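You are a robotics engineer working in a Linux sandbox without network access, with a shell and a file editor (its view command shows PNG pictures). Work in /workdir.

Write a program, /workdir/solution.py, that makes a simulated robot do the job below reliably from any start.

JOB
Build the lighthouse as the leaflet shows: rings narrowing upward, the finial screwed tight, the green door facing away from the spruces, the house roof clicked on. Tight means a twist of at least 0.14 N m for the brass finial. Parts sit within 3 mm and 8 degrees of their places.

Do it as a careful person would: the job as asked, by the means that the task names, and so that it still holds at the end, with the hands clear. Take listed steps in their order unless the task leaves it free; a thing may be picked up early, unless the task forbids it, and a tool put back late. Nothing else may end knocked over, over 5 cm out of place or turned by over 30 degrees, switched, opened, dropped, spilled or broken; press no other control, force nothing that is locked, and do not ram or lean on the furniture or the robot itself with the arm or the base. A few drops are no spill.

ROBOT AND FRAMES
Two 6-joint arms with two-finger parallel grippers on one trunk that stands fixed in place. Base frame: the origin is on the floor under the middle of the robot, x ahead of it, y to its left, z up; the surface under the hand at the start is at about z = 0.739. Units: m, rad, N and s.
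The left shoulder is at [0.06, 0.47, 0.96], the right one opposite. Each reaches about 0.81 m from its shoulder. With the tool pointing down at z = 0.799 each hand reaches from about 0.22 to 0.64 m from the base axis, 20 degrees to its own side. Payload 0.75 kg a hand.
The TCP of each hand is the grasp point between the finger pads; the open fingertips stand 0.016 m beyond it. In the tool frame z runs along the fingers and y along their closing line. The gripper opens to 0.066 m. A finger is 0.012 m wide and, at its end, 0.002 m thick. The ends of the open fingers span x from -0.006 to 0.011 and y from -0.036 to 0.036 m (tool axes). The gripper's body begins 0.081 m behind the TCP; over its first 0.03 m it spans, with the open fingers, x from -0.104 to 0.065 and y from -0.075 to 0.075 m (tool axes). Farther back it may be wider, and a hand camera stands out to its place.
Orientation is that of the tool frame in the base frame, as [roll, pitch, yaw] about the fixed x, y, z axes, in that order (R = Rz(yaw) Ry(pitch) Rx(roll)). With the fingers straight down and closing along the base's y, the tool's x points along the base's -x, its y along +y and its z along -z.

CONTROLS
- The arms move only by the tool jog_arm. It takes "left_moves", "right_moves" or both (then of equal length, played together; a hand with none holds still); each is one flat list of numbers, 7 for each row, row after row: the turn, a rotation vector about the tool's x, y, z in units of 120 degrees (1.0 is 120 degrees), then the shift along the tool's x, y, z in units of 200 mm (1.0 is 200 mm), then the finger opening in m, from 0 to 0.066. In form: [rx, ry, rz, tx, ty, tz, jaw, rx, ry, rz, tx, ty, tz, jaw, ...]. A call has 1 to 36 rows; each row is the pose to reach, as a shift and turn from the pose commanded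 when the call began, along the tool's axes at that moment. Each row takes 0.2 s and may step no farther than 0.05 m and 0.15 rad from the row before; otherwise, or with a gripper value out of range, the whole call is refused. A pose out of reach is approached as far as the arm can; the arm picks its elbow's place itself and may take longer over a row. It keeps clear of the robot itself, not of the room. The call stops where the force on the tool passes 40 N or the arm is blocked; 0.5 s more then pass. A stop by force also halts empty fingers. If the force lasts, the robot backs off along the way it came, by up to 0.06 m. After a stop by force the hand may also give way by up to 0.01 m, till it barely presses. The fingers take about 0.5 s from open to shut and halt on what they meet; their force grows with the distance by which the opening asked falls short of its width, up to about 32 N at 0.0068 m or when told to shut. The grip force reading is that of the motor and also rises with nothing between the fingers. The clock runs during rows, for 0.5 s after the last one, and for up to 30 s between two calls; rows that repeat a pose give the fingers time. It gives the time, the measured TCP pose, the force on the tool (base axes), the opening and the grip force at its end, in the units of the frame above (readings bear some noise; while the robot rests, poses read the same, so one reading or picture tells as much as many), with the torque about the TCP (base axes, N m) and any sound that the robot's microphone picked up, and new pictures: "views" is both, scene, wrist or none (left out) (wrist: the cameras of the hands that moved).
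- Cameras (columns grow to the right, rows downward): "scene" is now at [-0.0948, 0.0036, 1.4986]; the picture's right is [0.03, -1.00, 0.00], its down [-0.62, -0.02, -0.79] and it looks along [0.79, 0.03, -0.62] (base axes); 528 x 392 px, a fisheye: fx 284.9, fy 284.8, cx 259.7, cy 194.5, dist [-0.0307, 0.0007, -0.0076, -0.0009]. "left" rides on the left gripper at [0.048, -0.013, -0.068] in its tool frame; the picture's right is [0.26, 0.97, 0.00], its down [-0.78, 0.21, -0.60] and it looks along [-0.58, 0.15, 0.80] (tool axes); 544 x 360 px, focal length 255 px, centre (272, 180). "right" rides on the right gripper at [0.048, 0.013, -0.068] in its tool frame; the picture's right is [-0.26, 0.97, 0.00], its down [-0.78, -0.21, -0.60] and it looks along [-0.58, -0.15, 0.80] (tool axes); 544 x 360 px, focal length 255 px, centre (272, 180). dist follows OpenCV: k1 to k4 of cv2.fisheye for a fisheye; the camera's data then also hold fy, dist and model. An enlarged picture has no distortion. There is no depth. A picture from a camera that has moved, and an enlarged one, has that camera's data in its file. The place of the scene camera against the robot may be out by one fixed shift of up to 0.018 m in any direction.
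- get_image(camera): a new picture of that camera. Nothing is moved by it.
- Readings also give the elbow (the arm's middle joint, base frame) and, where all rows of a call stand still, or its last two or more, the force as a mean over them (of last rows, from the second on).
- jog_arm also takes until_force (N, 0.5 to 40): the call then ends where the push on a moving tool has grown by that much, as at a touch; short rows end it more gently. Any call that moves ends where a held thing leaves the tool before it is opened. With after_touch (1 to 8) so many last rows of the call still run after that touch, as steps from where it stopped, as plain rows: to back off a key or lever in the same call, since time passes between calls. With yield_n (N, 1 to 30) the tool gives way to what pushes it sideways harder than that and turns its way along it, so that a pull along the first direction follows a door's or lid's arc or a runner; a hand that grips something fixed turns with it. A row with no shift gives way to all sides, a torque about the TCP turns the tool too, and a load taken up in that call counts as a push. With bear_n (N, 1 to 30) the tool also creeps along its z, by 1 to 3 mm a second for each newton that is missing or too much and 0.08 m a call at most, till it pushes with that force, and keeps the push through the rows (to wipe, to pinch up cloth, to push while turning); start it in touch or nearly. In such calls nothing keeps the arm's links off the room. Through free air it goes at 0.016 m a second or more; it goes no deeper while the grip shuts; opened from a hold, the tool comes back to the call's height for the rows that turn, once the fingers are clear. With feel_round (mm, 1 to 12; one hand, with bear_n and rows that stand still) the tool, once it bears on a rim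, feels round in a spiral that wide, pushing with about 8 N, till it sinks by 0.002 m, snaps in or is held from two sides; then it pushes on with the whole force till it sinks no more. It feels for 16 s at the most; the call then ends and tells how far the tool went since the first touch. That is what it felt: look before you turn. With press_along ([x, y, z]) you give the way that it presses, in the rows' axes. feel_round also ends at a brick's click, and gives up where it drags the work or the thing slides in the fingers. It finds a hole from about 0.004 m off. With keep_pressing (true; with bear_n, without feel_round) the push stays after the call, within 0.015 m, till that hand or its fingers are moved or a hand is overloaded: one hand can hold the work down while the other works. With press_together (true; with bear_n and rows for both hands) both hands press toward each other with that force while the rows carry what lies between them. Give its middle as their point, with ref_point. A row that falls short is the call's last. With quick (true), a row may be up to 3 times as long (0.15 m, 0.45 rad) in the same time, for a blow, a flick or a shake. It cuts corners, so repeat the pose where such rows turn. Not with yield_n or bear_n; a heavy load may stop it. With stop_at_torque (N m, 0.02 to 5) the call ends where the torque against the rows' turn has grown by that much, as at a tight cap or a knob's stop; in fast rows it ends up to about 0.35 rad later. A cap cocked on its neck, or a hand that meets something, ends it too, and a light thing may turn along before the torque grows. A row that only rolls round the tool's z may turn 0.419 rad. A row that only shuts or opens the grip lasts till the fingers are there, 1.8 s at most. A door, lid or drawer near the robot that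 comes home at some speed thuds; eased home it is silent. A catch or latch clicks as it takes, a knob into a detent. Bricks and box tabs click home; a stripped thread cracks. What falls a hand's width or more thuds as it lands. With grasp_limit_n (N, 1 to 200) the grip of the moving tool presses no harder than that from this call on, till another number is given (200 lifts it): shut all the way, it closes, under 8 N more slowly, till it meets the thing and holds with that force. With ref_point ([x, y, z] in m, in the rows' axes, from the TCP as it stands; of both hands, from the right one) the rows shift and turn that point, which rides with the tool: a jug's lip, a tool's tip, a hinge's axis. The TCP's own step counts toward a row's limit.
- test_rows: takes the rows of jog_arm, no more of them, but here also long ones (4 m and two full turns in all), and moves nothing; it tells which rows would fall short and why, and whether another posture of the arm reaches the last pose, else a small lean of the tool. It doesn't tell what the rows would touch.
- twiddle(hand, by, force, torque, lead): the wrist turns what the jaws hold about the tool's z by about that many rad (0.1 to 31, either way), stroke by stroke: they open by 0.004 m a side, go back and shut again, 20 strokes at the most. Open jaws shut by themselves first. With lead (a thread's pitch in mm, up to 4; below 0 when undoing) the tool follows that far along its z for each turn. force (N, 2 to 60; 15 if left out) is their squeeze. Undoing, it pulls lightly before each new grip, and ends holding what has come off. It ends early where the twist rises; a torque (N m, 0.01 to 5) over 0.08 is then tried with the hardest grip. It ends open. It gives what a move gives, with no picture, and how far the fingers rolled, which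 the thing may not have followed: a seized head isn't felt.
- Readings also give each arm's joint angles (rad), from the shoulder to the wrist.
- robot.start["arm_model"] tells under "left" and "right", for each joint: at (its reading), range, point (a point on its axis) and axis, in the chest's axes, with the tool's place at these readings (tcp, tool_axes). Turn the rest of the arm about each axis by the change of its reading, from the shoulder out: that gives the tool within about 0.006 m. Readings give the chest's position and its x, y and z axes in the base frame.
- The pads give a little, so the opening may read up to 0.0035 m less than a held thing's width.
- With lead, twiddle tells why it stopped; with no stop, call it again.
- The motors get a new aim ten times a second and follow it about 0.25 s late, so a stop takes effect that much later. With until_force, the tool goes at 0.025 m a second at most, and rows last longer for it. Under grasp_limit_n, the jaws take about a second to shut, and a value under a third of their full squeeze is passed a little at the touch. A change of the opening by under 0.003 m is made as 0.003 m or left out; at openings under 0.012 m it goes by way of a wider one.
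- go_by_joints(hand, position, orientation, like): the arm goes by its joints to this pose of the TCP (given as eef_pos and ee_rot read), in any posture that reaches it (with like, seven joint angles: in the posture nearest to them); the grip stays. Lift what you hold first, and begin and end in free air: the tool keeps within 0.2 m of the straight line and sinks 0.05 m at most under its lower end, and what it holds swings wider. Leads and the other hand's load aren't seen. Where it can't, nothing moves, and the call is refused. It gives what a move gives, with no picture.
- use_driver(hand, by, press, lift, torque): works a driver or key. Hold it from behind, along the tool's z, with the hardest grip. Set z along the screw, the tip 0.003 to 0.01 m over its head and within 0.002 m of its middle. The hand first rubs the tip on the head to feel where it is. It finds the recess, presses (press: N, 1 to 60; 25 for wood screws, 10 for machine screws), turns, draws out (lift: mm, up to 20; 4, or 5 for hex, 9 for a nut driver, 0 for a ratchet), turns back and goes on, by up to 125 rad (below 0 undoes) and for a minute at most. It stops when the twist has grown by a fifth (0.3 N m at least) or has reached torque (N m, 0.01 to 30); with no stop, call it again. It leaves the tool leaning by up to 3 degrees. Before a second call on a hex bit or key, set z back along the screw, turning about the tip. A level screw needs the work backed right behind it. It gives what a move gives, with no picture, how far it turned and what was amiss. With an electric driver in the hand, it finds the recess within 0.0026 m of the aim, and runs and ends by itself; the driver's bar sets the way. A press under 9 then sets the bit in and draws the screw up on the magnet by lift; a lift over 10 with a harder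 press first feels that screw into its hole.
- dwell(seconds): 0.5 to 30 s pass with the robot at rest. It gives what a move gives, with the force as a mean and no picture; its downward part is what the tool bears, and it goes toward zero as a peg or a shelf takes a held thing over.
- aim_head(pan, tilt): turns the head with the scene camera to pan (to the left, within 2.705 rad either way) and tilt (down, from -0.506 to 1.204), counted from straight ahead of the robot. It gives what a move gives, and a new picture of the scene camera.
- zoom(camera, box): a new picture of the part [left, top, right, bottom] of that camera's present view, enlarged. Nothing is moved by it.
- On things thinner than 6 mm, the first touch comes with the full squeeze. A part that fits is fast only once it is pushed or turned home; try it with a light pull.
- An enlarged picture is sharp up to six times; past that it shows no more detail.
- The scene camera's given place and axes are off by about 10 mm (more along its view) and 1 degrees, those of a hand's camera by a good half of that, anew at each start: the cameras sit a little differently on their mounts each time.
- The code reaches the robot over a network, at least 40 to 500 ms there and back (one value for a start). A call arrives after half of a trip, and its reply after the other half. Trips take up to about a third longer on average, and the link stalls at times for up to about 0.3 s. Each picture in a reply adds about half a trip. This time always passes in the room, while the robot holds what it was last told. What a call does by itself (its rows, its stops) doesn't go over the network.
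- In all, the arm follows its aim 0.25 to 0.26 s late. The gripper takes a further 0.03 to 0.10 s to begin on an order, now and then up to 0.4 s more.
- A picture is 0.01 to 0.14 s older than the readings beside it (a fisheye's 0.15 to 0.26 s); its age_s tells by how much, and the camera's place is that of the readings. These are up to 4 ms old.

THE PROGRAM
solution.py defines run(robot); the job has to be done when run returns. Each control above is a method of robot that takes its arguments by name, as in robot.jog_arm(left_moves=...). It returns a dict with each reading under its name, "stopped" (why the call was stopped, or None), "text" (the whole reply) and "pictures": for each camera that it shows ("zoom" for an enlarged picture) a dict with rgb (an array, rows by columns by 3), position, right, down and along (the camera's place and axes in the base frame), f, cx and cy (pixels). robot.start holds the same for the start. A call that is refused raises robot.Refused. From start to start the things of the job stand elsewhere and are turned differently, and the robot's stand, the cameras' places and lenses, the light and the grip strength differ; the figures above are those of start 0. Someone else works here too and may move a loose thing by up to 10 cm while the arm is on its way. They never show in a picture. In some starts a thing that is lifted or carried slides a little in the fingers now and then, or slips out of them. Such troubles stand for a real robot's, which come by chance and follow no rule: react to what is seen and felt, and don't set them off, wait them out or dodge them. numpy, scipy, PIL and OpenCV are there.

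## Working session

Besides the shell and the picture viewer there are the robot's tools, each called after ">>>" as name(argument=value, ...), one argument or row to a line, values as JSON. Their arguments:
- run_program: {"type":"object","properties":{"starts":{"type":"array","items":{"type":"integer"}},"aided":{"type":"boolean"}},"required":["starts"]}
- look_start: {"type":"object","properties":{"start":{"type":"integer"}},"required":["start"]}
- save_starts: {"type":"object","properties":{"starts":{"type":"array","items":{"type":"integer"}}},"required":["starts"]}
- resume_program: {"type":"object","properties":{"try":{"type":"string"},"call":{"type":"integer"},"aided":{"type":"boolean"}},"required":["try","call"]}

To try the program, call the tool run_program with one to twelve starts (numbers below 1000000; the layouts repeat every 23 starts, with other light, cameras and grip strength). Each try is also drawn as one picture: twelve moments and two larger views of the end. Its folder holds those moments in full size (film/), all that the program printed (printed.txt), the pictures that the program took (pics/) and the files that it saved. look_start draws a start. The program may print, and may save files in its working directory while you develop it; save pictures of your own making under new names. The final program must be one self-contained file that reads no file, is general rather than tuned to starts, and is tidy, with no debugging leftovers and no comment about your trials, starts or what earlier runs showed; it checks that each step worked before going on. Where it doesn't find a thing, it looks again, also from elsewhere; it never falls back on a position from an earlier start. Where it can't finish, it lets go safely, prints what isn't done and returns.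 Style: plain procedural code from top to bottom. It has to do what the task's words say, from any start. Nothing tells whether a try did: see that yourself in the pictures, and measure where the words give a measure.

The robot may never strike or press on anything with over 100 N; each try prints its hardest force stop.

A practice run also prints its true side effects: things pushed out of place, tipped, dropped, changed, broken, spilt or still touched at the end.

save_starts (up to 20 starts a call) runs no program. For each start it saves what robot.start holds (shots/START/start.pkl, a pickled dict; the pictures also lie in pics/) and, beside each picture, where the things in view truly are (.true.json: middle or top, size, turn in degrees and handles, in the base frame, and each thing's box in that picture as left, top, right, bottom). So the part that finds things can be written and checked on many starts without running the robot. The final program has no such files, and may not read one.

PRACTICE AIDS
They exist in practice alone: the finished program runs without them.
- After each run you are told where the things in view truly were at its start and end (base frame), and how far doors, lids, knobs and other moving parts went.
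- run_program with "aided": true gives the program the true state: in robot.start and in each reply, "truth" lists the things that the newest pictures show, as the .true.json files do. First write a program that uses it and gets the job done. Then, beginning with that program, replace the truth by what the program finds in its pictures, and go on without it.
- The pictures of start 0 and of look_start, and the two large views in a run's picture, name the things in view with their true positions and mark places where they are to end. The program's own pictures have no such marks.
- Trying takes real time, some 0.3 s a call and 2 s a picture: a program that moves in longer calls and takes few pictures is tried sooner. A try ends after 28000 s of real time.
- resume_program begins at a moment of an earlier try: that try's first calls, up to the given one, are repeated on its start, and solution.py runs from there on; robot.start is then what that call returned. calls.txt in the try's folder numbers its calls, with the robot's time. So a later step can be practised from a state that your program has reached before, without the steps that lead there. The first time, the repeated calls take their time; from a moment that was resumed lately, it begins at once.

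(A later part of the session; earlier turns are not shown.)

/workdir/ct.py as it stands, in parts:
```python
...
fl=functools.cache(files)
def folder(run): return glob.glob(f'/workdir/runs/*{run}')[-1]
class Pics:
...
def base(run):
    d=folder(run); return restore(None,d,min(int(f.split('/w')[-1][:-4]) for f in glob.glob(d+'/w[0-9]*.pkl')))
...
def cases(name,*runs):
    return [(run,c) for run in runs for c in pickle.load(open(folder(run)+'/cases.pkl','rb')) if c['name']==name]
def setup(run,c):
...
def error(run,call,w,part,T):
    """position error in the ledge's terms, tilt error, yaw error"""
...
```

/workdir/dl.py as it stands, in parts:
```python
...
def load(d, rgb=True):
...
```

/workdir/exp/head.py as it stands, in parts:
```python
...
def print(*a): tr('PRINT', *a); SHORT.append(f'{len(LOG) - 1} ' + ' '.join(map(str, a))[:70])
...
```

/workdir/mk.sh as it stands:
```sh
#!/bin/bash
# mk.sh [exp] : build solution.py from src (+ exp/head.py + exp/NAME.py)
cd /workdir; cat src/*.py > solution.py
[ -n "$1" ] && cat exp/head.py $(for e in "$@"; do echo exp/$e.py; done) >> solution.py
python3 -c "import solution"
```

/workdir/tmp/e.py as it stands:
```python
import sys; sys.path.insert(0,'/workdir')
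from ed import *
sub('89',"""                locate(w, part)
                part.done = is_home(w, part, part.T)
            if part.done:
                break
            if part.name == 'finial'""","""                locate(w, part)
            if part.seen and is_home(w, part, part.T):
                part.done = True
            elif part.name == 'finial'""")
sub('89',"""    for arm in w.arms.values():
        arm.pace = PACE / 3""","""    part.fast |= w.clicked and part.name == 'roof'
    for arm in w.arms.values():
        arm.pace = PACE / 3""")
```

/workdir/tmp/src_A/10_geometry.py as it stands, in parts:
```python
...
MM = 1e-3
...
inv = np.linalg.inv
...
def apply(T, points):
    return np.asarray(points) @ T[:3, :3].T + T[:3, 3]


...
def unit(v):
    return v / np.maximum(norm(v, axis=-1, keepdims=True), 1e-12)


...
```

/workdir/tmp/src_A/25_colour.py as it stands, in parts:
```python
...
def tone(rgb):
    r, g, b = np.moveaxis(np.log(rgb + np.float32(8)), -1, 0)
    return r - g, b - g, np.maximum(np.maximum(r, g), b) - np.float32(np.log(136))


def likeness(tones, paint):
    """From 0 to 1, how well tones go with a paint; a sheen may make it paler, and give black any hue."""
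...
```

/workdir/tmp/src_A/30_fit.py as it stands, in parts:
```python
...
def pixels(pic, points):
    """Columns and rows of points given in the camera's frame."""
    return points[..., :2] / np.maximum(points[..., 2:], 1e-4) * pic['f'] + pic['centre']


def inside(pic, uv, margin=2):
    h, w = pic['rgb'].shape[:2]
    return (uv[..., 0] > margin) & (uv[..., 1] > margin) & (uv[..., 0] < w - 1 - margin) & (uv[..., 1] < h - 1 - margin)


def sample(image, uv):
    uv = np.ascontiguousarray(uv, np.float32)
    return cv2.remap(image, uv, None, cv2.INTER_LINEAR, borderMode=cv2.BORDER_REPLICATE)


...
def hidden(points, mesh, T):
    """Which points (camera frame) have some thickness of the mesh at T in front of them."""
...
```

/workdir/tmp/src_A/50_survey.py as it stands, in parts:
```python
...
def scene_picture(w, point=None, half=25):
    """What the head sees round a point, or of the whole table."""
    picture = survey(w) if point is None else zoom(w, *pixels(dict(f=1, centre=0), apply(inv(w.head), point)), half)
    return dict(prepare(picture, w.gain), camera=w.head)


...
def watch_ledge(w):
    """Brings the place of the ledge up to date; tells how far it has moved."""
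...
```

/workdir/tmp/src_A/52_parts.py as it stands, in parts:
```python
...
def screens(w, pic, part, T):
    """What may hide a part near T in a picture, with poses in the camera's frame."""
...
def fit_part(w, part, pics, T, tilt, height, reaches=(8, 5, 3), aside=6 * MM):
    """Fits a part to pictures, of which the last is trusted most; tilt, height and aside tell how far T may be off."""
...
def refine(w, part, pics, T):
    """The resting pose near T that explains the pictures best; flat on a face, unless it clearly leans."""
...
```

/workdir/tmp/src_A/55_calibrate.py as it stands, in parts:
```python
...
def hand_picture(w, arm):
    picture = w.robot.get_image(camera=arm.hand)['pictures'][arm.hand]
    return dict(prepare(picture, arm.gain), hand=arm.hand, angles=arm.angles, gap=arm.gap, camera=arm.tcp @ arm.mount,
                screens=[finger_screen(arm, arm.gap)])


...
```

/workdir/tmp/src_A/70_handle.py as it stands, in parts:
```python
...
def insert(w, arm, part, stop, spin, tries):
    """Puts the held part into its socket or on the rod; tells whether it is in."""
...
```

```bash
cd /workdir && cat > tmp/door1.py <<'E'
import sys; sys.path.insert(0,'/workdir')
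from ct import *
DOOR=np.array([(x,-20.1,z) for x in (-2.5,0,2.5) for z in (10,14,18,22)])*MM
def ev(w,house,pic):
    f=fit_part(w,house,[pic],house.T,0.02,2*MM); U=inv(pic['camera'])@f.T; out=[]
    for sign in (1,-1):
        P=apply(U,DOOR*[sign,sign,1]*w.size); c=sign*unit(P)@unit(U[:3,1])
        seen=inside(pic,pixels(pic,P))&(c>0.03)
        for other in screens(w,pic,house,f.T): seen&=~hidden(P,*other)
        t=tone(sample(pic['rgb'],pixels(pic,P[None]))[0])
        if seen.any(): out.append((sign,c.mean(),seen.mean(),likeness(t,GREEN)[seen].mean(),likeness(t,WHITE)[seen].mean(),*[x[seen].mean() for x in t],f.support))
    return out
rows=[]
for run in sys.argv[2:]:
    for name in ('inspect','confirm'):
        for _,c in cases(name,run):
            try:
                if base(run).parts[c['part']].name!='house' and c['part']>6: continue
                w,arm,part=setup(run,c)
                if part.name!='house': continue
                if name=='inspect':
                    pics=[*part.seen,hand_picture(w,arm)]; part.T=refine(w,part,pics,part.T).T
                else:
                    pics=[hand_picture(w,arm)]; watch_ledge(w); pics.append(scene_picture(w,apply(part.T,part.middle)))
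                e=error(run,c['call'],w,part,part.T)
                for pic in pics:
                    for o in ev(w,part,pic) or [(0,)*9]: rows.append((run,c['call'],name,pic.get('hand','head'),None if e is None else round(e[4]),round(np.degrees(np.arccos(np.clip(part.T[2,2],-1,1)))),*o))
            except Exception as x: print(run,c['call'],name,repr(x)[:80])
pickle.dump(rows,open(f'/workdir/tmp/door{sys.argv[1]}.pkl','wb'))
E
R=($(ls runs/0{19,20,21,27,30,31,48}_*/cases.pkl | sed 's#runs/##;s#/cases.pkl##')); echo ${#R[@]}
time (python tmp/door1.py a ${R[@]:0:17} & python tmp/door1.py b ${R[@]:17} ; wait)
python - <<'E'
import pickle
rows=sum((pickle.load(open(f'/workdir/tmp/door{k}.pkl','rb')) for k in 'ab'),[])
print(len(rows), sum(r[6]==0 for r in rows))
for r in sorted((r for r in rows if r[6]),key=lambda r:(r[6],r[7])): print(r[0].replace('start',''),r[1],r[2][0],r[3][0],r[4],r[5],'|',r[6],*[f'{x:.2f}' for x in r[7:]])
E
```

```text
34
030_start40 114 inspect NameError("name 'restore' is not defined")
030_start40 171 inspect NameError("name 'restore' is not defined")
030_start40 203 inspect NameError("name 'restore' is not defined")
030_start40 205 inspect NameError("name 'restore' is not defined")
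030_start40 238 inspect NameError("name 'restore' is not defined")
030_start40 271 inspect NameError("name 'restore' is not defined")
030_start40 302 inspect NameError("name 'restore' is not defined")
030_start40 352 inspect NameError("name 'restore' is not defined")
030_start40 395 inspect NameError("name 'restore' is not defined")
030_start40 430 inspect NameError("name 'restore' is not defined")
030_start40 461 inspect NameError("name 'restore' is not defined")
030_start40 464 inspect NameError("name 'restore' is not defined")
030_start40 496 inspect NameError("name 'restore' is not defined")
030_start40 539 inspect NameError("name 'restore' is not defined")
030_start40 571 inspect NameError("name 'restore' is not defined")
030_start40 573 inspect NameError("name 'restore' is not defined")
030_start40 616 inspect NameError("name 'restore' is not defined")
030_start40 618 inspect NameError("name 'restore' is not defined")
030_start40 649 inspect NameError("name 'restore' is not defined")
030_start40 669 inspect NameError("name 'restore' is not defined")
030_start40 165 confirm NameError("name 'restore' is not defined")
030_start40 197 confirm NameError("name 'restore' is not defined")
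030_start40 232 confirm NameError("name 'restore' is not defined")
030_start40 265 confirm NameError("name 'restore' is not defined")
030_start40 295 confirm NameError("name 'restore' is not defined")
030_start40 346 confirm NameError("name 'restore' is not defined")
030_start40 389 confirm NameError("name 'restore' is not defined")
030_start40 424 confirm NameError("name 'restore' is not defined")
030_start40 455 confirm NameError("name 'restore' is not defined")
030_start40 490 confirm NameError("name 'restore' is not defined")
030_start40 533 confirm NameError("name 'restore' is not defined")
030_start40 565 confirm NameError("name 'restore' is not defined")
030_start40 610 confirm NameError("name 'restore' is not defined")
030_start40 643 confirm NameError("name 'restore' is not defined")
030_start40 693 confirm NameError("name 'restore' is not defined")
030_start41 114 inspect NameError("name 'restore' is not defined")
030_start41 119 inspect NameError("name 'restore' is not defined")
030_start41 156 inspect NameError("name 'restore' is not defined")
030_start41 189 inspect NameError("name 'restore' is not defined")
030_start41 223 inspect NameError("name 'restore' is not defined")
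030_start41 262 inspect NameError("name 'restore' is not defined")
030_start41 305 inspect NameError("name 'restore' is not defined")
030_start41 326 inspect NameError("name 'restore' is not defined")
030_start41 367 inspect NameError("name 'restore' is not defined")
030_start41 410 inspect NameError("name 'restore' is not defined")
030_start41 445 inspect NameError("name 'restore' is not defined")
030_start41 465 inspect NameError("name 'restore' is not defined")
030_start41 485 inspect NameError("name 'restore' is not defined")
030_start41 519 inspect NameError("name 'restore' is not defined")
030_start41 553 inspect NameError("name 'restore' is not defined")
030_start41 586 inspect NameError("name 'restore' is not defined")
030_start41 621 inspect NameError("name 'restore' is not defined")
030_start41 654 inspect NameError("name 'restore' is not defined")
030_start41 687 inspect NameError("name 'restore' is not defined")
030_start41 725 inspect NameError("name 'restore' is not defined")
030_start41 760 inspect NameError("name 'restore' is not defined")
030_start41 793 inspect NameError("name 'restore' is not defined")
030_start41 833 inspect NameError("name 'restore' is not defined")
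030_start41 867 inspect NameError("name 'restore' is not defined")
030_start41 977 inspect NameError("name 'restore' is not defined")
030_start41 1001 inspect NameError("name 'restore' is not defined")
030_start41 1034 inspect NameError("name 'restore' is not defined")
030_start41 1036 inspect NameError("name 'restore' is not defined")
030_start41 1058 inspect NameError("name 'restore' is not defined")
030_start41 150 confirm NameError("name 'restore' is not defined")
030_start41 183 confirm NameError("name 'restore' is not defined")
030_start41 217 confirm NameError("name 'restore' is not defined")
030_start41 256 confirm NameError("name 'restore' is not defined")
030_start41 287 confirm NameError("name 'restore' is not defined")
030_start41 361 confirm NameError("name 'restore' is not defined")
030_start41 404 confirm NameError("name 'restore' is not defined")
030_start41 439 confirm NameError("name 'restore' is not defined")
030_start41 513 confirm NameError("name 'restore' is not defined")
030_start41 547 confirm NameError("name 'restore' is not defined")
030_start41 580 confirm NameError("name 'restore' is not defined")
030_start41 615 confirm NameError("name 'restore' is not defined")
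030_start41 648 confirm NameError("name 'restore' is not defined")
030_start41 681 confirm NameError("name 'restore' is not defined")
030_start41 719 confirm NameError("name 'restore' is not defined")
030_start41 754 confirm NameError("name 'restore' is not defined")
030_start41 787 confirm NameError("name 'restore' is not defined")
030_start41 827 confirm NameError("name 'restore' is not defined")
030_start41 861 confirm NameError("name 'restore' is not defined")
030_start41 1086 confirm NameError("name 'restore' is not defined")
030_start43 135 inspect NameError("name 'restore' is not defined")
030_start43 166 inspect NameError("name 'restore' is not defined")
030_start43 197 inspect NameError("name 'restore' is not defined")
030_start43 199 inspect NameError("name 'restore' is not defined")
030_start43 232 inspect NameError("name 'restore' is not defined")
030_start43 262 inspect NameError("name 'restore' is not defined")
030_start43 264 inspect NameError("name 'restore' is not defined")
030_start43 297 inspect NameError("name 'restore' is not defined")
030_start43 363 inspect NameError("name 'restore' is not defined")
030_start43 384 inspect NameError("name 'restore' is not defined")
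030_start43 433 inspect NameError("name 'restore' is not defined")
030_start43 468 inspect NameError("name 'restore' is not defined")
030_start43 503 inspect NameError("name 'restore' is not defined")
030_start43 506 inspect NameError("name 'restore' is not defined")
030_start43 541 inspect NameError("name 'restore' is not defined")
030_start43 561 inspect NameError("name 'restore' is not defined")
030_start43 596 inspect NameError("name 'restore' is not defined")
030_start43 633 inspect NameError("name 'restore' is not defined")
030_start43 666 inspect NameError("name 'restore' is not defined")
030_start43 701 inspect NameError("name 'restore' is not defined")
030_start43 735 inspect NameError("name 'restore' is not defined")
030_start43 769 inspect NameError("name 'restore' is not defined")
030_start43 801 inspect NameError("name 'restore' is not defined")
030_start43 832 inspect NameError("name 'restore' is not defined")
030_start43 865 inspect NameError("name 'restore' is not defined")
030_start43 160 confirm NameError("name 'restore' is not defined")
030_start43 191 confirm NameError("name 'restore' is not defined")
030_start43 226 confirm NameError("name 'restore' is not defined")
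030_start43 256 confirm NameError("name 'restore' is not defined")
030_start43 291 confirm NameError("name 'restore' is not defined")
030_start43 321 confirm NameError("name 'restore' is not defined")
030_start43 426 confirm NameError("name 'restore' is not defined")
030_start43 462 confirm NameError("name 'restore' is not defined")
030_start43 497 confirm NameError("name 'restore' is not defined")
030_start43 535 confirm NameError("name 'restore' is not defined")
030_start43 589 confirm NameError("name 'restore' is not defined")
030_start43 627 confirm NameError("name 'restore' is not defined")
030_start43 660 confirm NameError("name 'restore' is not defined")
030_start43 695019_start0 111 inspect NameError("name 'restore' is not defined")
019_start0 143 inspect NameError("name 'restore' is not defined")
019_start0 181 inspect NameError("name 'restore' is not defined")
019_start0 220 inspect NameError("name 'restore' is not defined")
019_start0 250 inspect NameError("name 'restore' is not defined")
019_start0 284 inspect NameError("name 'restore' is not defined")
019_start0 324 inspect NameError("name 'restore' is not defined")
019_start0 358 inspect NameError("name 'restore' is not defined")
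019_start0 395 inspect NameError("name 'restore' is not defined")
019_start0 431 inspect NameError("name 'restore' is not defined")
019_start0 434 inspect NameError("name 'restore' is not defined")
019_start0 471 inspect NameError("name 'restore' is not defined")
019_start0 505 inspect NameError("name 'restore' is not defined")
019_start0 539 inspect NameError("name 'restore' is not defined")
019_start0 572 inspect NameError("name 'restore' is not defined")
019_start0 605 inspect NameError("name 'restore' is not defined")
019_start0 625 inspect NameError("name 'restore' is not defined")
019_start0 658 inspect NameError("name 'restore' is not defined")
019_start0 693 inspect NameError("name 'restore' is not defined")
019_start0 695 inspect NameError("name 'restore' is not defined")
019_start0 724 inspect NameError("name 'restore' is not defined")
019_start0 743 inspect NameError("name 'restore' is not defined")
019_start0 778 inspect NameError("name 'restore' is not defined")
019_start0 812 inspect NameError("name 'restore' is not defined")
019_start0 137 confirm NameError("name 'restore' is not defined")
019_start0 175 confirm NameError("name 'restore' is not defined")
019_start0 214 confirm NameError("name 'restore' is not defined")
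019_start0 244 confirm NameError("name 'restore' is not defined")
019_start0 278 confirm NameError("name 'restore' is not defined")
019_start0 318 confirm NameError("name 'restore' is not defined")
019_start0 352 confirm NameError("name 'restore' is not defined")
019_start0 389 confirm NameError("name 'restore' is not defined")
019_start0 425 confirm NameError("name 'restore' is not defined")
019_start0 465 confirm NameError("name 'restore' is not defined")
019_start0 499 confirm NameError("name 'restore' is not defined")
019_start0 533 confirm NameError("name 'restore' is not defined")
019_start0 566 confirm NameError("name 'restore' is not defined")
019_start0 599 confirm NameError("name 'restore' is not defined")
019_start0 652 confirm NameError("name 'restore' is not defined")
019_start0 687 confirm NameError("name 'restore' is not defined")
019_start0 718 confirm NameError("name 'restore' is not defined")
019_start0 771 confirm NameError("name 'restore' is not defined")
019_start0 805 confirm NameError("name 'restore' is not defined")
019_start0 967 confirm NameError("name 'restore' is not defined")
019_start3 114 inspect NameError("name 'restore' is not defined")
019_start3 135 inspect NameError("name 'restore' is not defined")
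019_start3 137 inspect NameError("name 'restore' is not defined")
019_start3 172 inspect NameError("name 'restore' is not defined")
019_start3 269 inspect NameError("name 'restore' is not defined")
019_start3 313 inspect NameError("name 'restore' is not defined")
019_start3 315 inspect NameError("name 'restore' is not defined")
019_start3 355 inspect NameError("name 'restore' is not defined")
019_start3 386 inspect NameError("name 'restore' is not defined")
019_start3 459 inspect NameError("name 'restore' is not defined")
019_start3 295 confirm NameError("name 'restore' is not defined")
019_start3 349 confirm NameError("name 'restore' is not defined")
019_start3 380 confirm NameError("name 'restore' is not defined")
019_start3 453 confirm NameError("name 'restore' is not defined")
019_start3 486 confirm NameError("name 'restore' is not defined")
019_start5 123 inspect NameError("name 'restore' is not defined")
019_start5 125 inspect NameError("name 'restore' is not defined")
019_start5 156 inspect NameError("name 'restore' is not defined")
019_start5 177 inspect NameError("name 'restore' is not defined")
019_start5 223 inspect NameError("name 'restore' is not defined")
019_start5 254 inspect NameError("name 'restore' is not defined")
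019_start5 287 inspect NameError("name 'restore' is not defined")
019_start5 319 inspect NameError("name 'restore' is not defined")
019_start5 352 inspect NameError("name 'restore' is not defined")
019_start5 382 inspect NameError("name 'restore' is not defined")
019_start5 553 inspect NameError("name 'restore' is not defined")
019_start5 586 inspect NameError("name 'restore' is not defined")
019_start5 620 inspect NameError("name 'restore' is not defined")
019_start5 653 inspect NameError("name 'restore' is not defined")
019_start5 686 inspect NameError("name 'restore' is not defined")
019_start5 716 inspect NameError("name 'restore' is not defined")
019_start5 761 inspect NameError("name 'restore' is not defined")
019_start5 763 inspect NameError("name 'restore' is not defined")
019_start5 808 inspect NameError("name 'restore' is not defined")
019_start5 828 inspect NameError("name 'restore' is not defined")
019_start5 150 confirm NameError("name 'restore' is not defined")
019_start5 216 confirm NameError("name 'restore' is not defined")
019_start5 248 confirm NameError("name 'restore' is not defined")
019_start5 281 confirm NameError("name 'restore' is not defined")
019_start5 313 confirm NameError("name 'restore' is not defined")
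019_start5 346 confirm NameError("name 'restore' is not defined")
019_start5 376 confirm NameError("name 'restore' is not defined")
019_start5 427 confirm NameError("name 'restore' is not defined")
019_start5 580 confirm NameError("name 'restore' is not defined")
019_start5 614 confirm NameError("name 'restore' is not defined")
019_start5 647 confirm NameError("name 'restore' is not defined")
019_start5 680 confirm NameError("name 'restore' is not defined")
019_start5 710 confirm NameError("name 'restore' is not defined")
019_start5 755 confirm NameError("name 'restore' is not defined")
019_start5 802 confirm NameError("name 'restore' is not defined")
019_start5 856 confirm NameError("name 'restore' is not defined")
019_start7 111 inspect NameError("name 'restore' is not defined")
019_start7 142 inspect NameError("name 'restore' is not defined")
019_start7 175 inspect NameError("name 'restore' is not defined")
019_start7 224 inspect NameError("name 'restore' is not defined")
019_start7 254 inspect NameError("name 'restore' is not defined")
019_start7 286 inspect NameError("name 'restore' is not defined")
019_start7 355 inspect NameError("name 'restore' is not defined")
019_start7 388 inspect NameError("name 'restore' is not defined")
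< truncated lines 227-1283 >
021_start8 1062 confirm NameError("name 'restore' is not defined")
021_start8 1261 confirm NameError("name 'restore' is not defined")
027_start24 122 inspect NameError("name 'restore' is not defined")
027_start24 154 inspect NameError("name 'restore' is not defined")
027_start24 201 inspect NameError("name 'restore' is not defined")
027_start24 234 inspect NameError("name 'restore' is not defined")
027_start24 267 inspect NameError("name 'restore' is not defined")
027_start24 300 inspect NameError("name 'restore' is not defined")
027_start24 333 inspect NameError("name 'restore' is not defined")
027_start24 378 inspect NameError("name 'restore' is not defined")
027_start24 412 inspect NameError("name 'restore' is not defined")
027_start24 448 inspect NameError("name 'restore' is not defined")
027_start24 482 inspect NameError("name 'restore' is not defined")
027_start24 518 inspect NameError("name 'restore' is not defined")
027_start24 520 inspect NameError("name 'restore' is not defined")
027_start24 553 inspect NameError("name 'restore' is not defined")
027_start24 587 inspect NameError("name 'restore' is not defined")
027_start24 619 inspect NameError("name 'restore' is not defined")
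027_start24 652 inspect NameError("name 'restore' is not defined")
027_start24 684 inspect NameError("name 'restore' is not defined")
027_start24 715 inspect NameError("name 'restore' is not defined")
027_start24 746 inspect NameError("name 'restore' is not defined")
027_start24 748 inspect NameError("name 'restore' is not defined")
027_start24 791 inspect NameError("name 'restore' is not defined")
027_start24 794 inspect NameError("name 'restore' is not defined")
027_start24 148 confirm NameError("name 'restore' is not defined")
027_start24 195 confirm NameError("name 'restore' is not defined")
027_start24 228 confirm NameError("name 'restore' is not defined")
027_start24 261 confirm NameError("name 'restore' is not defined")
027_start24 294 confirm NameError("name 'restore' is not defined")
027_start24 327 confirm NameError("name 'restore' is not defined")
027_start24 372 confirm NameError("name 'restore' is not defined")
027_start24 406 confirm NameError("name 'restore' is not defined")
027_start24 442 confirm NameError("name 'restore' is not defined")
027_start24 476 confirm NameError("name 'restore' is not defined")
027_start24 512 confirm NameError("name 'restore' is not defined")
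027_start24 547 confirm NameError("name 'restore' is not defined")
027_start24 580 confirm NameError("name 'restore' is not defined")
027_start24 613 confirm NameError("name 'restore' is not defined")
027_start24 646 confirm NameError("name 'restore' is not defined")
027_start24 678 confirm NameError("name 'restore' is not defined")
027_start24 709 confirm NameError("name 'restore' is not defined")
027_start24 740 confirm NameError("name 'restore' is not defined")
027_start24 785 confirm NameError("name 'restore' is not defined")
027_start24 968 confirm NameError("name 'restore' is not defined")
027_start26 115 inspect NameError("name 'restore' is not defined")
027_start26 137 inspect NameError("name 'restore' is not defined")
027_start26 169 inspect NameError("name 'restore' is not defined")
027_start26 200 inspect NameError("name 'restore' is not defined")
027_start26 202 inspect NameError("name 'restore' is not defined")
027_start26 249 inspect NameError("name 'restore' is not defined")
027_start26 283 inspect NameError("name 'restore' is not defined")
027_start26 285 inspect NameError("name 'restore' is not defined")
027_start26 317 inspect NameError("name 'restore' is not defined")
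027_start26 349 inspect NameError("name 'restore' is not defined")
027_start26 391 inspect NameError("name 'restore' is not defined")
027_start26 427 inspect NameError("name 'restore' is not defined")
027_start26 464 inspect NameError("name 'restore' is not defined")
027_start26 467 inspect NameError("name 'restore' is not defined")
027_start26 520 inspect NameError("name 'restore' is not defined")
027_start26 522 inspect NameError("name 'restore' is not defined")
027_start26 574 inspect NameError("name 'restore' is not defined")
027_start26 609 inspect NameError("name 'restore' is not defined")
027_start26 612 inspect NameError("name 'restore' is not defined")
027_start26 646 inspect NameError("name 'restore' is not defined")
027_start26 678 inspect NameError("name 'restore' is not defined")
027_start26 712 inspect NameError("name 'restore' is not defined")
027_start26 746 inspect NameError("name 'restore' is not defined")
027_start26 779 inspect NameError("name 'restore' is not defined")
027_start26 809 inspect NameError("name 'restore' is not defined")
027_start26 841 inspect NameError("name 'restore' is not defined")
027_start26 1017 inspect NameError("name 'restore' is not defined")
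027_start26 1166 inspect NameError("name 'restore' is not defined")
027_start26 1169 inspect NameError("name 'restore' is not defined")
027_start26 163 confirm NameError("name 'restore' is not defined")
027_start26 194 confirm NameError("name 'restore' is not defined")
027_start26 243 confirm NameError("name 'restore' is not defined")
027_start26 277 confirm NameError("name 'restore' is not defined")
027_start26 311 confirm NameError("name 'restore' is not defined")
027_start26 343 confirm NameError("name 'restore' is not defined")
027_start26 385 confirm NameError("name 'restore' is not defined")
027_start26 421 confirm NameError("name 'restore' is not defined")
027_start26 457 confirm NameError("name 'restore' is not defined")
027_start26 514 confirm NameError("name 'restore' is not defined")
027_start26 567 confirm NameError("name 'restore' is not defined")
027_start26 602 confirm NameError("name 'restore' is not defined")
027_start26 640 confirm NameError("name 'restore' is not defined")
027_start26 672 confirm NameError("name 'restore' is not defined")
027_start26 706 confirm NameError("name 'restore' is not defined")
027_start26 740 confirm NameError("name 'restore' is not defined")
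027_start26 773 confirm NameError("name 'restore' is not defined")
027_start26 803 confirm NameError("name 'restore' is not defined")
027_start26 835 confirm NameError("name 'restore' is not defined")
027_start26 1011 confirm NameError("name 'restore' is not defined")
027_start26 1160 confirm NameError("name 'restore' is not defined")
027_start26 1244 confirm NameError("name 'restore' is not defined")
027_start29 135 inspect NameError("name 'restore' is not defined")
027_start29 200 inspect NameError("name 'restore' is not defined")
027_start29 265 inspect NameError("name 'restore' is not defined")
027_start29 326 inspect NameError("name 'restore' is not defined")
027_start29 399 inspect NameError("name 'restore' is not defined")
027_start29 465 inspect NameError("name 'restore' is not defined")
027_start29 531 inspect NameError("name 'restore' is not defined")
027_start29 580 inspect NameError("name 'restore' is not defined")
027_start29 650 inspect NameError("name 'restore' is not defined")
027_start29 652 inspect NameError("name 'restore' is not defined")
027_start29 702 inspect NameError("name 'restore' is not defined")
027_start29 780 inspect NameError("name 'restore' is not defined")
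027_start29 899 inspect NameError("name 'restore' is not defined")
027_start29 1144 inspect NameError("name 'restore' is not defined")
027_start29 1188 inspect NameError("name 'restore' is not defined")
027_start29 1191 inspect NameError("name 'restore' is not defined")
027_start29 1237 inspect NameError("name 'restore' is not defined")
027_start29 1240 inspect NameError("name 'restore' is not defined")
027_start29 1411 inspect NameError("name 'restore' is not defined")
027_start29 160 confirm NameError("name 'restore' is not defined")
027_start29 225 confirm NameError("name 'restore' is not defined")
027_start29 297 confirm NameError("name 'restore' is not defined")
027_start29 359 confirm NameError("name 'restore' is not defined")
027_start29 425 confirm NameError("name 'restore' is not defined")
027_start29 491 confirm NameError("name 'restore' is not defined")
027_start29 563 confirm NameError("name 'restore' is not defined")
027_start29 633 confirm NameError("name 'restore' is not defined")
027_start29 685 confirm NameError("name 'restore' is not defined")
027_start29 731 confirm NameError("name 'restore' is not defined")
027_start29 870 confirm NameError("name 'restore' is not defined")
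027_start29 961 confirm NameError("name 'restore' is not defined")
027_start29 1182 confirm NameError("name 'restore' is not defined")
027_start29 1231 confirm NameError("name 'restore' is not defined")
027_start29 1382 confirm NameError("name 'restore' is not defined")
027_start29 1460 confirm NameError("name 'restore' is not defined")
027_start33 114 inspect NameError("name 'restore' is not defined")
027_start33 137 inspect NameError("name 'restore' is not defined")
027_start33 168 inspect NameError("name 'restore' is not defined")
027_start33 188 inspect NameError("name 'restore' is not defined")
027_start33 219 inspect NameError("name 'restore' is not defined")
027_start33 248 inspect NameError("name 'restore' is not defined")
027_start33 279 inspect NameError("name 'restore' is not defined")
027_start33 314 inspect NameError("name 'restore' is not defined")
027_start33 384 inspect NameError("name 'restore' is not defined")
027_start33 431 inspect NameError("name 'restore' is not defined")
027_start33 465 inspect NameError("name 'restore' is not defined")
027_start33 498 inspect NameError("name 'restore' is not defined")
027_start33 531 inspect NameError("name 'restore' is not defined")
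027_start33 564 inspect NameError("name 'restore' is not defined")
027_start33 598 inspect NameError("name 'restore' is not defined")
027_start33 600 inspect NameError("name 'restore' is not defined")
027_start33 635 inspect NameError("name 'restore' is not defined")
027_start33 668 inspect NameError("name 'restore' is not defined")
027_start33 701 inspect NameError("name 'restore' is not defined")
027_start33 734 inspect NameError("name 'restore' is not defined")
027_start33 766 inspect NameError("name 'restore' is not defined")
027_start33 768 inspect NameError("name 'restore' is not defined")
027_start33 798 inspect NameError("name 'restore' is not defined")
027_start33 800 inspect NameError("name 'restore' is not defined")
027_start33 837 inspect NameError("name 'restore' is not defined")
027_start33 839 inspect NameError("name 'restore' is not defined")
027_start33 162 confirm NameError("name 'restore' is not defined")
027_start33 213 confirm NameError("name 'restore' is not defined")
027_start33 242 confirm NameError("name 'restore' is not defined")
027_start33 273 confirm NameError("name 'restore' is not defined")
027_start33 307 confirm NameError("name 'restore' is not defined")
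027_start33 348 confirm NameError("name 'restore' is not defined")
027_start33 425 confirm NameError("name 'restore' is not defined")
027_start33 459 confirm NameError("name 'restore' is not defined")
027_start33 492 confirm NameError("name 'restore' is not defined")
027_start33 525 confirm NameError("name 'restore' is not defined")
027_start33 558 confirm NameError("name 'restore' is not defined")
027_start33 592 confirm NameError("name 'restore' is not defined")
027_start33 629 confirm NameError("name 'restore' is not defined")
027_start33 662 confirm NameError("name 'restore' is not defined")
027_start33 695 confirm NameError("name 'restore' is not defined")
027_start33 728 confirm NameError("name 'restore' is not defined")
027_start33 760 confirm NameError("name 'restore' is not defined")
027_start33 792 confirm NameError("name 'restore' is not defined")
027_start33 997 confirm NameError("name 'restore' is not defined")
030_start37 142 inspect NameError("name 'restore' is not defined")
030_start37 144 inspect NameError("name 'restore' is not defined")
030_start37 164 inspect NameError("name 'restore' is not defined")
030_start37 203 inspect NameError("name 'restore' is not defined")
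030_start37 235 inspect NameError("name 'restore' is not defined")
030_start37 267 inspect NameError("name 'restore' is not defined")
030_start37 269 inspect NameError("name 'restore' is not defined")
030_start37 303 inspect NameError("name 'restore' is not defined")
030_start37 305 inspect NameError("name 'restore' is not defined")
030_start37 352 inspect NameError("name 'restore' is not defined")
030_start37 375 inspect NameError("name 'restore' is not defined")
030_start37 409 inspect NameError("name 'restore' is not defined")
030_start37 458 inspect NameError("name 'restore' is not defined")
030_start37 492 inspect NameError("name 'restore' is not defined")
030_start37 536 inspect NameError("name 'restore' is not defined")
030_start37 568 inspect NameError("name 'restore' is not defined")
030_start37 605 inspect NameError("name 'restore' is not defined")
030_start37 637 inspect NameError("name 'restore' is not defined")
030_start37 670 inspect NameError("name 'restore' is not defined")
030_start37 703 inspect NameError("name 'restore' is not defined")
030_start37 734 inspect NameError("name 'restore' is not defined")
030_start37 737 inspect NameError("name 'restore' is not defined")
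030_start37 774 inspect NameError("name 'restore' is not defined")
030_start37 810 inspect NameError("name 'restore' is not defined")
030_start37 843 inspect NameError("name 'restore' is not defined")
030_start37 873 inspect NameError("name 'restore' is not defined")
030_start37 875 inspect NameError("name 'restore' is not defined")
030_start37 196 confirm NameError("name 'restore' is not defined")
030_start37 228 confirm NameError("name 'restore' is not defined")
030_start37 261 confirm NameError("name 'restore' is not defined")
030_start37 297 confirm NameError("name 'restore' is not defined")
030_start37 334 confirm NameError("name 'restore' is not defined")
030_start37 403 confirm NameError("name 'restore' is not defined")
030_start37 452 confirm NameError("name 'restore' is not defined")
030_start37 486 confirm NameError("name 'restore' is not defined")
030_start37 529 confirm NameError("name 'restore' is not defined")
030_start37 561 confirm NameError("name 'restore' is not defined")
030_start37 599 confirm NameError("name 'restore' is not defined")
030_start37 631 confirm NameError("name 'restore' is not defined")
030_start37 664 confirm NameError("name 'restore' is not defined")
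030_start37 697 confirm NameError("name 'restore' is not defined")
030_start37 728 confirm NameError("name 'restore' is not defined")
030_start37 768 confirm NameError("name 'restore' is not defined")
030_start37 804 confirm NameError("name 'restore' is not defined")
030_start37 837 confirm NameError("name 'restore' is not defined")
030_start37 867 confirm NameError("name 'restore' is not defined")
030_start37 1011 confirm NameError("name 'restore' is not defined")
0 0
real	0m1.608s
user	0m2.256s
sys	0m0.255s
```

```bash
cd /workdir && ./mk.sh full
R=($(ls runs/0{19,20,21,27,30,31,48}_*/cases.pkl | sed 's#runs/##;s#/cases.pkl##'))
(python tmp/door1.py a ${R[@]:0:17} > tmp/da.txt 2>&1 & python tmp/door1.py b ${R[@]:17} > tmp/db.txt 2>&1 ; wait); wc -l tmp/d[ab].txt | tail -1; head -3 tmp/da.txt
python - <<'E'
import pickle,numpy as np
np.set_printoptions(precision=2,suppress=True,linewidth=200)
rows=sum((pickle.load(open(f'/workdir/tmp/door{k}.pkl','rb')) for k in 'ab'),[])
print(len(rows), sum(r[6]==0 for r in rows))
for sign in (1,-1):
  for cam in (True,False):
    for lo,hi in ((0,.1),(.1,.2),(.2,.3),(.3,1)):
        A=np.array([r[7:] for r in rows if r[6]==sign and (r[3]=='head')==cam and lo<=r[7]<hi and r[8]>.5])
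        if len(A): print(sign,'head' if cam else 'hand',lo,len(A),'green',np.percentile(A[:,2],[0,50,100]),'white',np.percentile(A[:,3],[0,50,100]),'r-g',np.percentile(A[:,4],[0,50,100]),'light',np.percentile(A[:,6],[0,100]))
print([r[:6] for r in rows if r[4] and abs(r[4])>30])
E
```

```text
0 total
183 74
1 head 0.1 2 green [0.25 0.5  0.76] white [0. 0. 0.] r-g [-0.84 -0.72 -0.6 ] light [-0.51 -0.46]
1 head 0.2 10 green [0. 1. 1.] white [0.   0.   0.85] r-g [-1.2  -0.82  0.07] light [-0.84 -0.18]
1 head 0.3 13 green [0. 1. 1.] white [0.   0.   0.98] r-g [-2.   -1.04  0.04] light [-0.83  0.1 ]
1 hand 0 1 green [1. 1. 1.] white [0. 0. 0.] r-g [-1.44 -1.44 -1.44] light [-0.08 -0.08]
1 hand 0.3 3 green [0. 0. 1.] white [0.   0.04 0.58] r-g [-1.33 -0.21  0.5 ] light [-0.12  0.18]
-1 head 0 4 green [0. 0. 0.] white [0.17 0.6  1.  ] r-g [-0.19 -0.09  0.05] light [-0.19  0.22]
-1 head 0.1 4 green [0. 0. 0.] white [0.01 0.67 1.  ] r-g [-0.28  0.02  0.1 ] light [-0.59  0.15]
-1 head 0.2 1 green [0.01 0.01 0.01] white [0.02 0.02 0.02] r-g [-0.3 -0.3 -0.3] light [-1.17 -1.17]
-1 head 0.3 47 green [0. 0. 1.] white [0. 1. 1.] r-g [-1.24 -0.01  0.47] light [-1.32  0.67]
-1 hand 0 6 green [0.   0.   0.01] white [0.01 0.69 1.  ] r-g [-0.42 -0.08  0.04] light [-0.49  0.36]
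-1 hand 0.1 4 green [0. 0. 0.] white [0.03 0.86 1.  ] r-g [-0.24 -0.01 -0.  ] light [0.02 0.6 ]
-1 hand 0.2 6 green [0.   0.34 1.  ] white [0.   0.01 0.97] r-g [-1.16 -0.46  0.  ] light [-0.53  0.38]
-1 hand 0.3 8 green [0. 0. 0.] white [0.08 0.79 1.  ] r-g [-0.04  0.01  0.32] light [-0.79  0.74]
[('021_start10', 208, 'inspect', 'head', 180, 0), ('021_start10', 208, 'inspect', 'right', 180, 0), ('021_start10', 1691, 'inspect', 'left', -62, 92), ('021_start10', 1873, 'inspect', 'right', 120, 81), ('021_start10', 242, 'confirm', 'right', -179, 0), ('021_start10', 242, 'confirm', 'head', -179, 0), ('027_start29', 1188, 'inspect', 'right', -180, 0), ('027_start29', 1191, 'inspect', 'right', -180, 0), ('027_start29', 1231, 'confirm', 'right', -179, 0), ('027_start29', 1231, 'confirm', 'head', -179, 0), ('027_start33', 219, 'inspect', 'head', 180, 0), ('027_start33', 219, 'inspect', 'right', 180, 0), ('027_start33', 242, 'confirm', 'right', -180, 0), ('027_start33', 242, 'confirm', 'head', -180, 0), ('030_start40', 171, 'inspect', 'head', 175, 94), ('030_start40', 171, 'inspect', 'right', 175, 94), ('030_start43', 197, 'inspect', 'head', -101, 91), ('030_start43', 197, 'inspect', 'right', -101, 91), ('030_start43', 199, 'inspect', 'head', 75, 94), ('030_start43', 199, 'inspect', 'right', 75, 94), ('030_start44', 234, 'inspect', 'head', -52, 79), ('030_start44', 234, 'inspect', 'right', -52, 79), ('030_start44', 272, 'confirm', 'right', 149, 0), ('030_start44', 272, 'confirm', 'head', 149, 0), ('031_start35', 246, 'confirm', 'right', 124, 0), ('031_start35', 246, 'confirm', 'head', 124, 0), ('031_start36', 210, 'inspect', 'head', -167, 84), ('031_start36', 210, 'inspect', 'right', -167, 84), ('031_start36', 236, 'confirm', 'right', -54, 0), ('031_start36', 236, 'confirm', 'head',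 -54, 0), ('031_start38', 157, 'confirm', 'right', -101, 0), ('031_start38', 157, 'confirm', 'head', -101, 0), ('031_start42', 466, 'inspect', 'head', 171, 121), ('031_start42', 466, 'inspect', 'left', 171, 121), ('031_start63', 156, 'inspect', 'head', -72, 93), ('031_start63', 156, 'inspect', 'right', -72, 93), ('031_start63', 190, 'confirm', 'right', -38, 0), ('031_start63', 190, 'confirm', 'head', -38, 0), ('048_start25', 359, 'inspect', 'head', -180, 179), ('048_start25', 359, 'inspect', 'right', -180, 179), ('048_start27', 179, 'inspect', 'head', -105, 94), ('048_start27', 179, 'inspect', 'right', -105, 94), ('048_start27', 181, 'inspect', 'head', -132, 166), ('048_start27', 181, 'inspect', 'right', -132, 166), ('048_start27', 206, 'confirm', 'right', 167, 0), ('048_start27', 206, 'confirm', 'head', 167, 0), ('048_start52', 175, 'inspect', 'head', 123, 89), ('048_start52', 175, 'inspect', 'right', 123, 89), ('048_start52', 207, 'confirm', 'right', 59, 0), ('048_start52', 207, 'confirm', 'head', 59, 0), ('048_start65', 316, 'inspect', 'head', -68, 77), ('048_start65', 316, 'inspect', 'right', -68, 77), ('048_start65', 342, 'confirm', 'right', 112, 0), ('048_start65', 342, 'confirm', 'head', 112, 0)]
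```

```bash
cd /workdir && python - <<'E'
import pickle,numpy as np
rows=sum((pickle.load(open(f'/workdir/tmp/door{k}.pkl','rb')) for k in 'ab'),[])
print('run call kind cam yawerr tilt | sign cos seen green white r-g b-g light support -> evidence')
n=0
for r in rows:
    if r[6] and r[7]>0.2:
        e=r[6]*r[8]*(r[9]-r[10]); n+=1
        if e<0.5: print(r[0].replace('start',''),r[1],r[2][0],r[3][0],r[4],r[5],'|',r[6],*[f'{x:.2f}' for x in r[7:]],'->',round(e,2))
print(n)
E
```

```text
run call kind cam yawerr tilt | sign cos seen green white r-g b-g light support -> evidence
021_10 242 c h -179 0 | -1 0.42 1.00 1.00 0.00 -1.24 -0.58 -0.67 0.68 -> -1.0
027_29 1191 i r -180 0 | -1 0.22 1.00 0.83 0.00 -0.59 -0.33 -0.42 0.75 -> -0.83
027_29 1231 c r -179 0 | -1 0.24 1.00 0.67 0.01 -0.84 -0.35 -0.53 0.56 -> -0.66
027_29 1231 c h -179 0 | -1 0.44 1.00 1.00 0.00 -0.96 -0.45 -0.69 0.62 -> -1.0
030_40 171 i h 175 94 | -1 0.65 1.00 0.02 0.01 -0.42 0.14 -1.32 0.02 -> -0.01
030_43 197 i h -101 91 | 1 0.45 1.00 0.50 0.01 -0.75 -0.31 -0.02 0.00 -> 0.49
030_43 197 i r -101 91 | -1 0.25 1.00 1.00 0.00 -1.16 -0.60 -0.12 0.04 -> -1.0
030_43 199 i h 75 94 | -1 0.45 1.00 0.80 0.00 -1.20 -0.58 -0.54 0.00 -> -0.8
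030_43 226 c h 17 0 | 1 0.51 0.75 0.00 0.98 0.04 -0.08 0.10 0.06 -> -0.73
030_44 234 i r -52 79 | -1 0.25 1.00 0.00 0.01 -0.30 -0.15 0.05 0.04 -> 0.01
030_44 272 c r 149 0 | 1 0.58 1.00 0.00 0.58 0.50 -0.16 0.10 0.30 -> -0.58
030_44 272 c h 149 0 | 1 0.26 1.00 0.00 0.85 0.07 -0.08 -0.18 0.13 -> -0.85
031_36 210 i h -167 84 | -1 0.50 1.00 0.00 0.00 -0.56 0.28 -0.64 0.01 -> 0.0
031_36 236 c h -54 0 | 1 0.50 0.75 0.00 0.89 0.03 -0.08 -0.17 0.07 -> -0.67
031_38 113 i h -7 92 | -1 0.57 1.00 0.00 0.13 -0.19 0.05 -0.24 0.10 -> 0.12
031_38 113 i r -7 92 | 1 0.31 1.00 0.00 0.04 -0.21 0.08 0.18 0.00 -> -0.04
031_38 133 i h -4 79 | -1 0.26 1.00 0.01 0.02 -0.30 0.08 -1.17 0.09 -> 0.01
031_42 357 i r -15 85 | -1 0.90 1.00 0.00 0.08 -0.04 0.03 -0.79 0.04 -> 0.08
031_63 156 i h -72 93 | -1 0.47 1.00 0.03 0.01 -0.57 0.07 -1.13 0.02 -> -0.02
048_32 143 i r 0 89 | -1 0.88 1.00 0.00 0.37 0.03 0.08 0.74 0.58 -> 0.37
048_52 175 i h 123 89 | -1 0.64 1.00 0.00 0.02 -0.28 -0.11 -0.11 0.01 -> 0.02
048_52 175 i r 123 89 | -1 0.24 0.83 0.01 0.01 -0.33 -0.14 -0.28 0.01 -> 0.0
88
```

```bash
cd /workdir && python - <<'E'
import pickle,numpy as np
rows=sum((pickle.load(open(f'/workdir/tmp/door{k}.pkl','rb')) for k in 'ab'),[])
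print(np.round(sorted(r[11] for r in rows if r[6] and r[7]>0.25 and r[14]>0.4),2).tolist())
print(np.round(sorted(r[14] for r in rows if r[6] and r[7]>0.25),2).tolist())
E
cat ed.py; grep -n "def scene_picture" -A12 src/50_survey.py; grep -n "def park" -A16 src/45_motion.py; grep -n "def travel" -A14 src/45_motion.py; sed -n 100,164p src/60_plan.py
```

```text
[-2.0, -1.7200000286102295, -1.7100000381469727, -1.5499999523162842, -1.4900000095367432, -1.2400000095367432, -1.2000000476837158, -1.0800000429153442, -1.0399999618530273, -1.0, -0.9900000095367432, -0.9599999785423279, -0.9399999976158142, -0.9100000262260437, -0.8700000047683716, -0.800000011920929, -0.7599999904632568, -0.05000000074505806, -0.05000000074505806, -0.05000000074505806, -0.03999999910593033, -0.03999999910593033, -0.03999999910593033, -0.03999999910593033, -0.03999999910593033, -0.029999999329447746, -0.029999999329447746, -0.029999999329447746, -0.019999999552965164, -0.019999999552965164, -0.019999999552965164, -0.019999999552965164, -0.009999999776482582, -0.009999999776482582, -0.009999999776482582, -0.009999999776482582, -0.009999999776482582, -0.0, -0.0, 0.0, 0.0, 0.0, 0.009999999776482582, 0.009999999776482582, 0.009999999776482582, 0.009999999776482582, 0.009999999776482582, 0.009999999776482582, 0.009999999776482582, 0.009999999776482582, 0.009999999776482582, 0.009999999776482582, 0.029999999329447746, 0.029999999329447746]
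[0.0, 0.0, 0.0, 0.01, 0.01, 0.02, 0.02, 0.04, 0.04, 0.06, 0.07, 0.07, 0.07, 0.08, 0.09, 0.09, 0.09, 0.1, 0.13, 0.13, 0.13, 0.25, 0.3, 0.33, 0.37, 0.58, 0.62, 0.66, 0.66, 0.68, 0.69, 0.69, 0.69, 0.69, 0.7, 0.7, 0.7, 0.72, 0.73, 0.73, 0.75, 0.75, 0.75, 0.76, 0.77, 0.77, 0.77, 0.77, 0.78, 0.78, 0.78, 0.79, 0.79, 0.8, 0.81, 0.81, 0.82, 0.82, 0.83, 0.84, 0.86, 0.87, 0.87, 0.89, 0.91, 0.91, 0.92, 0.92, 0.92, 0.92, 0.93, 0.93, 0.93, 0.94, 0.94, 0.94, 0.94, 0.94, 0.96]
def sub(f,a,b,n=1):
    import glob; f=(glob.glob(f'/workdir/src/{f}*') or [f])[0]
    s=open(f).read(); assert s.count(a)>=1,(f,a); assert n==0 or s.count(a)==n,(f,a,s.count(a)); open(f,'w').write(s.replace(a,b))
def redef(name,new):
    """replace top-level function name by new text"""
    import glob,re
    for f in glob.glob('/workdir/src/*.py'):
        s=open(f).read(); m=re.search(r'^def %s\(.*?(?=^\S|\Z)'%name,s,re.S|re.M)
        if m: open(f,'w').write(s[:m.start()]+(new.strip('\n')+'\n\n\n' if new.strip() else '')+s[m.end():]); return
    raise KeyError(name)
135:def scene_picture(w, point=None, half=25):
136-    """What the head sees round a point, or of the whole table."""
137-    picture = survey(w) if point is None else zoom(w, *pixels(dict(f=1, centre=0), apply(inv(w.head), point)), half)
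138-    return dict(prepare(picture, w.gain), camera=w.head)
139-
140-
141-def fit_flat(pic, mesh, T, growth=1e-5, stretch=1e-5, others=()):
142-    """The support that a thing on the table finds near T, and its pose there."""
143-    sight = dict(pic=pic, mesh=mesh, others=others, place=lambda x: inv(pic['camera']) @ scaled(level_nudge(T, x), 1 + x[3], x[4]))
144-    x = fit([sight], [0.01, 0.01, 0.05, growth, stretch], (16, 10, 6, 4))[0]
145-    return SimpleNamespace(score=sight['support'], T=pic['camera'] @ sight['place'](x))
146-
147-
137:def park(w, arm):
138-    """Takes an arm out of the way, where it is also told its pose afresh."""
139-    goal = joints_for(arm.hand, tool([0.25, 0.68 * SIDE[arm.hand], 1.0], 40 * DEG * SIDE[arm.hand]))
140-    if np.abs(goal - arm.q).max() > 0.2:
141-        if w.furniture is None:
142-            follow(w, arm, [goal], arm.pace)
143-        else:
144-            travel(w, arm, goal)
145-        arm.command = links(arm.hand, goal)[0]
146-        note(w, w.robot.go_by_joints(hand=arm.hand, position=arm.command[:3, 3].tolist(), like=list(w.reply[arm.hand + '_joint angles']),
147-                                     orientation=Rotation.from_matrix(arm.command[:3, :3]).as_euler('xyz').tolist()))
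148-
149-
122:def travel(w, arm, goal, room=None):
123-    """Goes round the obstacles to the joint angles goal, slowly if the way is tight."""
124-    knots, free = route(w, room or obstacles(w), arm, goal)
125-    follow(w, arm, knots, arm.pace if free > 2 * MM else PACE / 4)
126-
127-
128-def grip(w, arm, jaw, force=200):
129-    arm.jaw = jaw
130-    send(w, arm, [joints_for(arm.hand, arm.command)] * 2, grasp_limit_n=force)
131-
132-
133-def other_arm(w, arm):
134-    return w.arms[HANDS[arm.hand == 'left']]
135-
136-
            end = chain[0][1]
        ends = [(choice, k) for choice, *pair in chain for k in pair]
        if all([check(w, room, part, stops[k], choice) for choice, k in ends]):
            return best[0], [(choice, stops[a], stops[b]) for choice, a, b in chain]
        for choice, k in ends:
            table[k, choice] = stops[k].costs[choice].min()


def free_spots(w, part):
    """Points on the table and near the edges of the mats where a part can be set down with room round it."""
    grid = np.stack(np.meshgrid(np.arange(0.29, 0.6, 0.01), np.arange(-0.5, 0.5, 0.01), w.table), -1).reshape(-1, 3)
    things = [apply(other.T, other.shell) for other in w.parts if other is not part and other.T is not None]
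    room = cKDTree(np.concatenate([w.leaflet, *things])[:, :2]).query(grid[:, :2])[0]
    for k, (T, rim, top) in enumerate(slabs(w)):
        beyond = outside(rim, apply(inv(T), grid))
        on_mat = (beyond < -0.6 * part.radius - 0.012) & (k > 0)
        room = np.where(on_mat, room, np.minimum(room, beyond))
        grid[on_mat, 2] += top * w.size
    crowding = 4 * np.maximum(part.radius + 0.045 - room, 0) + (room < part.radius + 0.012)
    wishes = [(0.33, 0), (0.36, 0.25), (0.36, -0.25), *(apply(T, -0.1 * X)[:2] for T in w.mats)]
    return grid[np.unique([np.argmin(norm(grid[:, :2] - wish, axis=1) + crowding) for wish in wishes])]


def rests_for(w, part):
    """Stations at which a part can be set down and taken anew; a peg may stand in another's hole meanwhile."""
    rests = [station(w, part, goal_of(w, other), toll=2, seat=other) for other in w.parts
             if other is not part and not other.done and other.seat[2] == part.seat[2] and part.round and not part.on_rod]
    for spot, face in itertools.product(free_spots(w, part), part.faces):
        rolls = part.round and abs(face[2]) < 0.9
        for heading in np.arange(0, 360, 30 if rolls or not part.round else 360) * DEG:
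            R = about(2, heading) @ shortest_turn(face, -Z)
            T = pose(R, spot - R @ part.middle + Z * ((part.shell - part.middle) @ face).max())
            rests.append(station(w, part, T, toll=1 + 0.5 * rolls))
    return rests


def goals_for(w, part):
    """Stations at a part's place; a part on the rod may be let go above it if the hand has no room."""
    return [station(w, part, shifted(goal_of(w, part), up * Z), entry(w, part) + HOVER - up, 50 * up, part)
            for up in (0, 0.01, 0.025, 0.045, 0.07, 0.1) if up == 0 or up < part.socket - 0.01]


def plan(w, part):
    """The cost and the legs of the best way to bring a part to its place; from near there, it is first lifted clear."""
    rise = max(0.04, is_threaded(w, part, part.T) * (entry(w, part) + HOVER - (part.T - goal_of(w, part))[2, 3]))
    room, start, goals = obstacles(w, part), station(w, part, part.T, rise), goals_for(w, part)
    cost, chain = cheapest_chain(w, room, part, start, [], goals)
    if cost > 6:
        cost, chain = cheapest_chain(w, room, part, start, rests_for(w, part), goals)
    return cost, chain


def put_hardest_first(w):
    """Sorts the parts whose order is free by what each would cost if it came last."""
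    def hardness(part):
        if part.name not in ANY_ORDER:
            return 0
        later = altered(w, parts=[altered(other, T=goal_of(w, other), done=True) if other is not part and other.name in ANY_ORDER else other
                                  for other in w.parts])
        cost = 0 if part.T is None or part.done else plan(later, part)[0]
        return min(cost, 50) + 10 * norm(goal_of(w, part)[:3, 3] - SHOULDER['right'])

    w.parts = sorted(w.parts, key=hardness, reverse=True)
```

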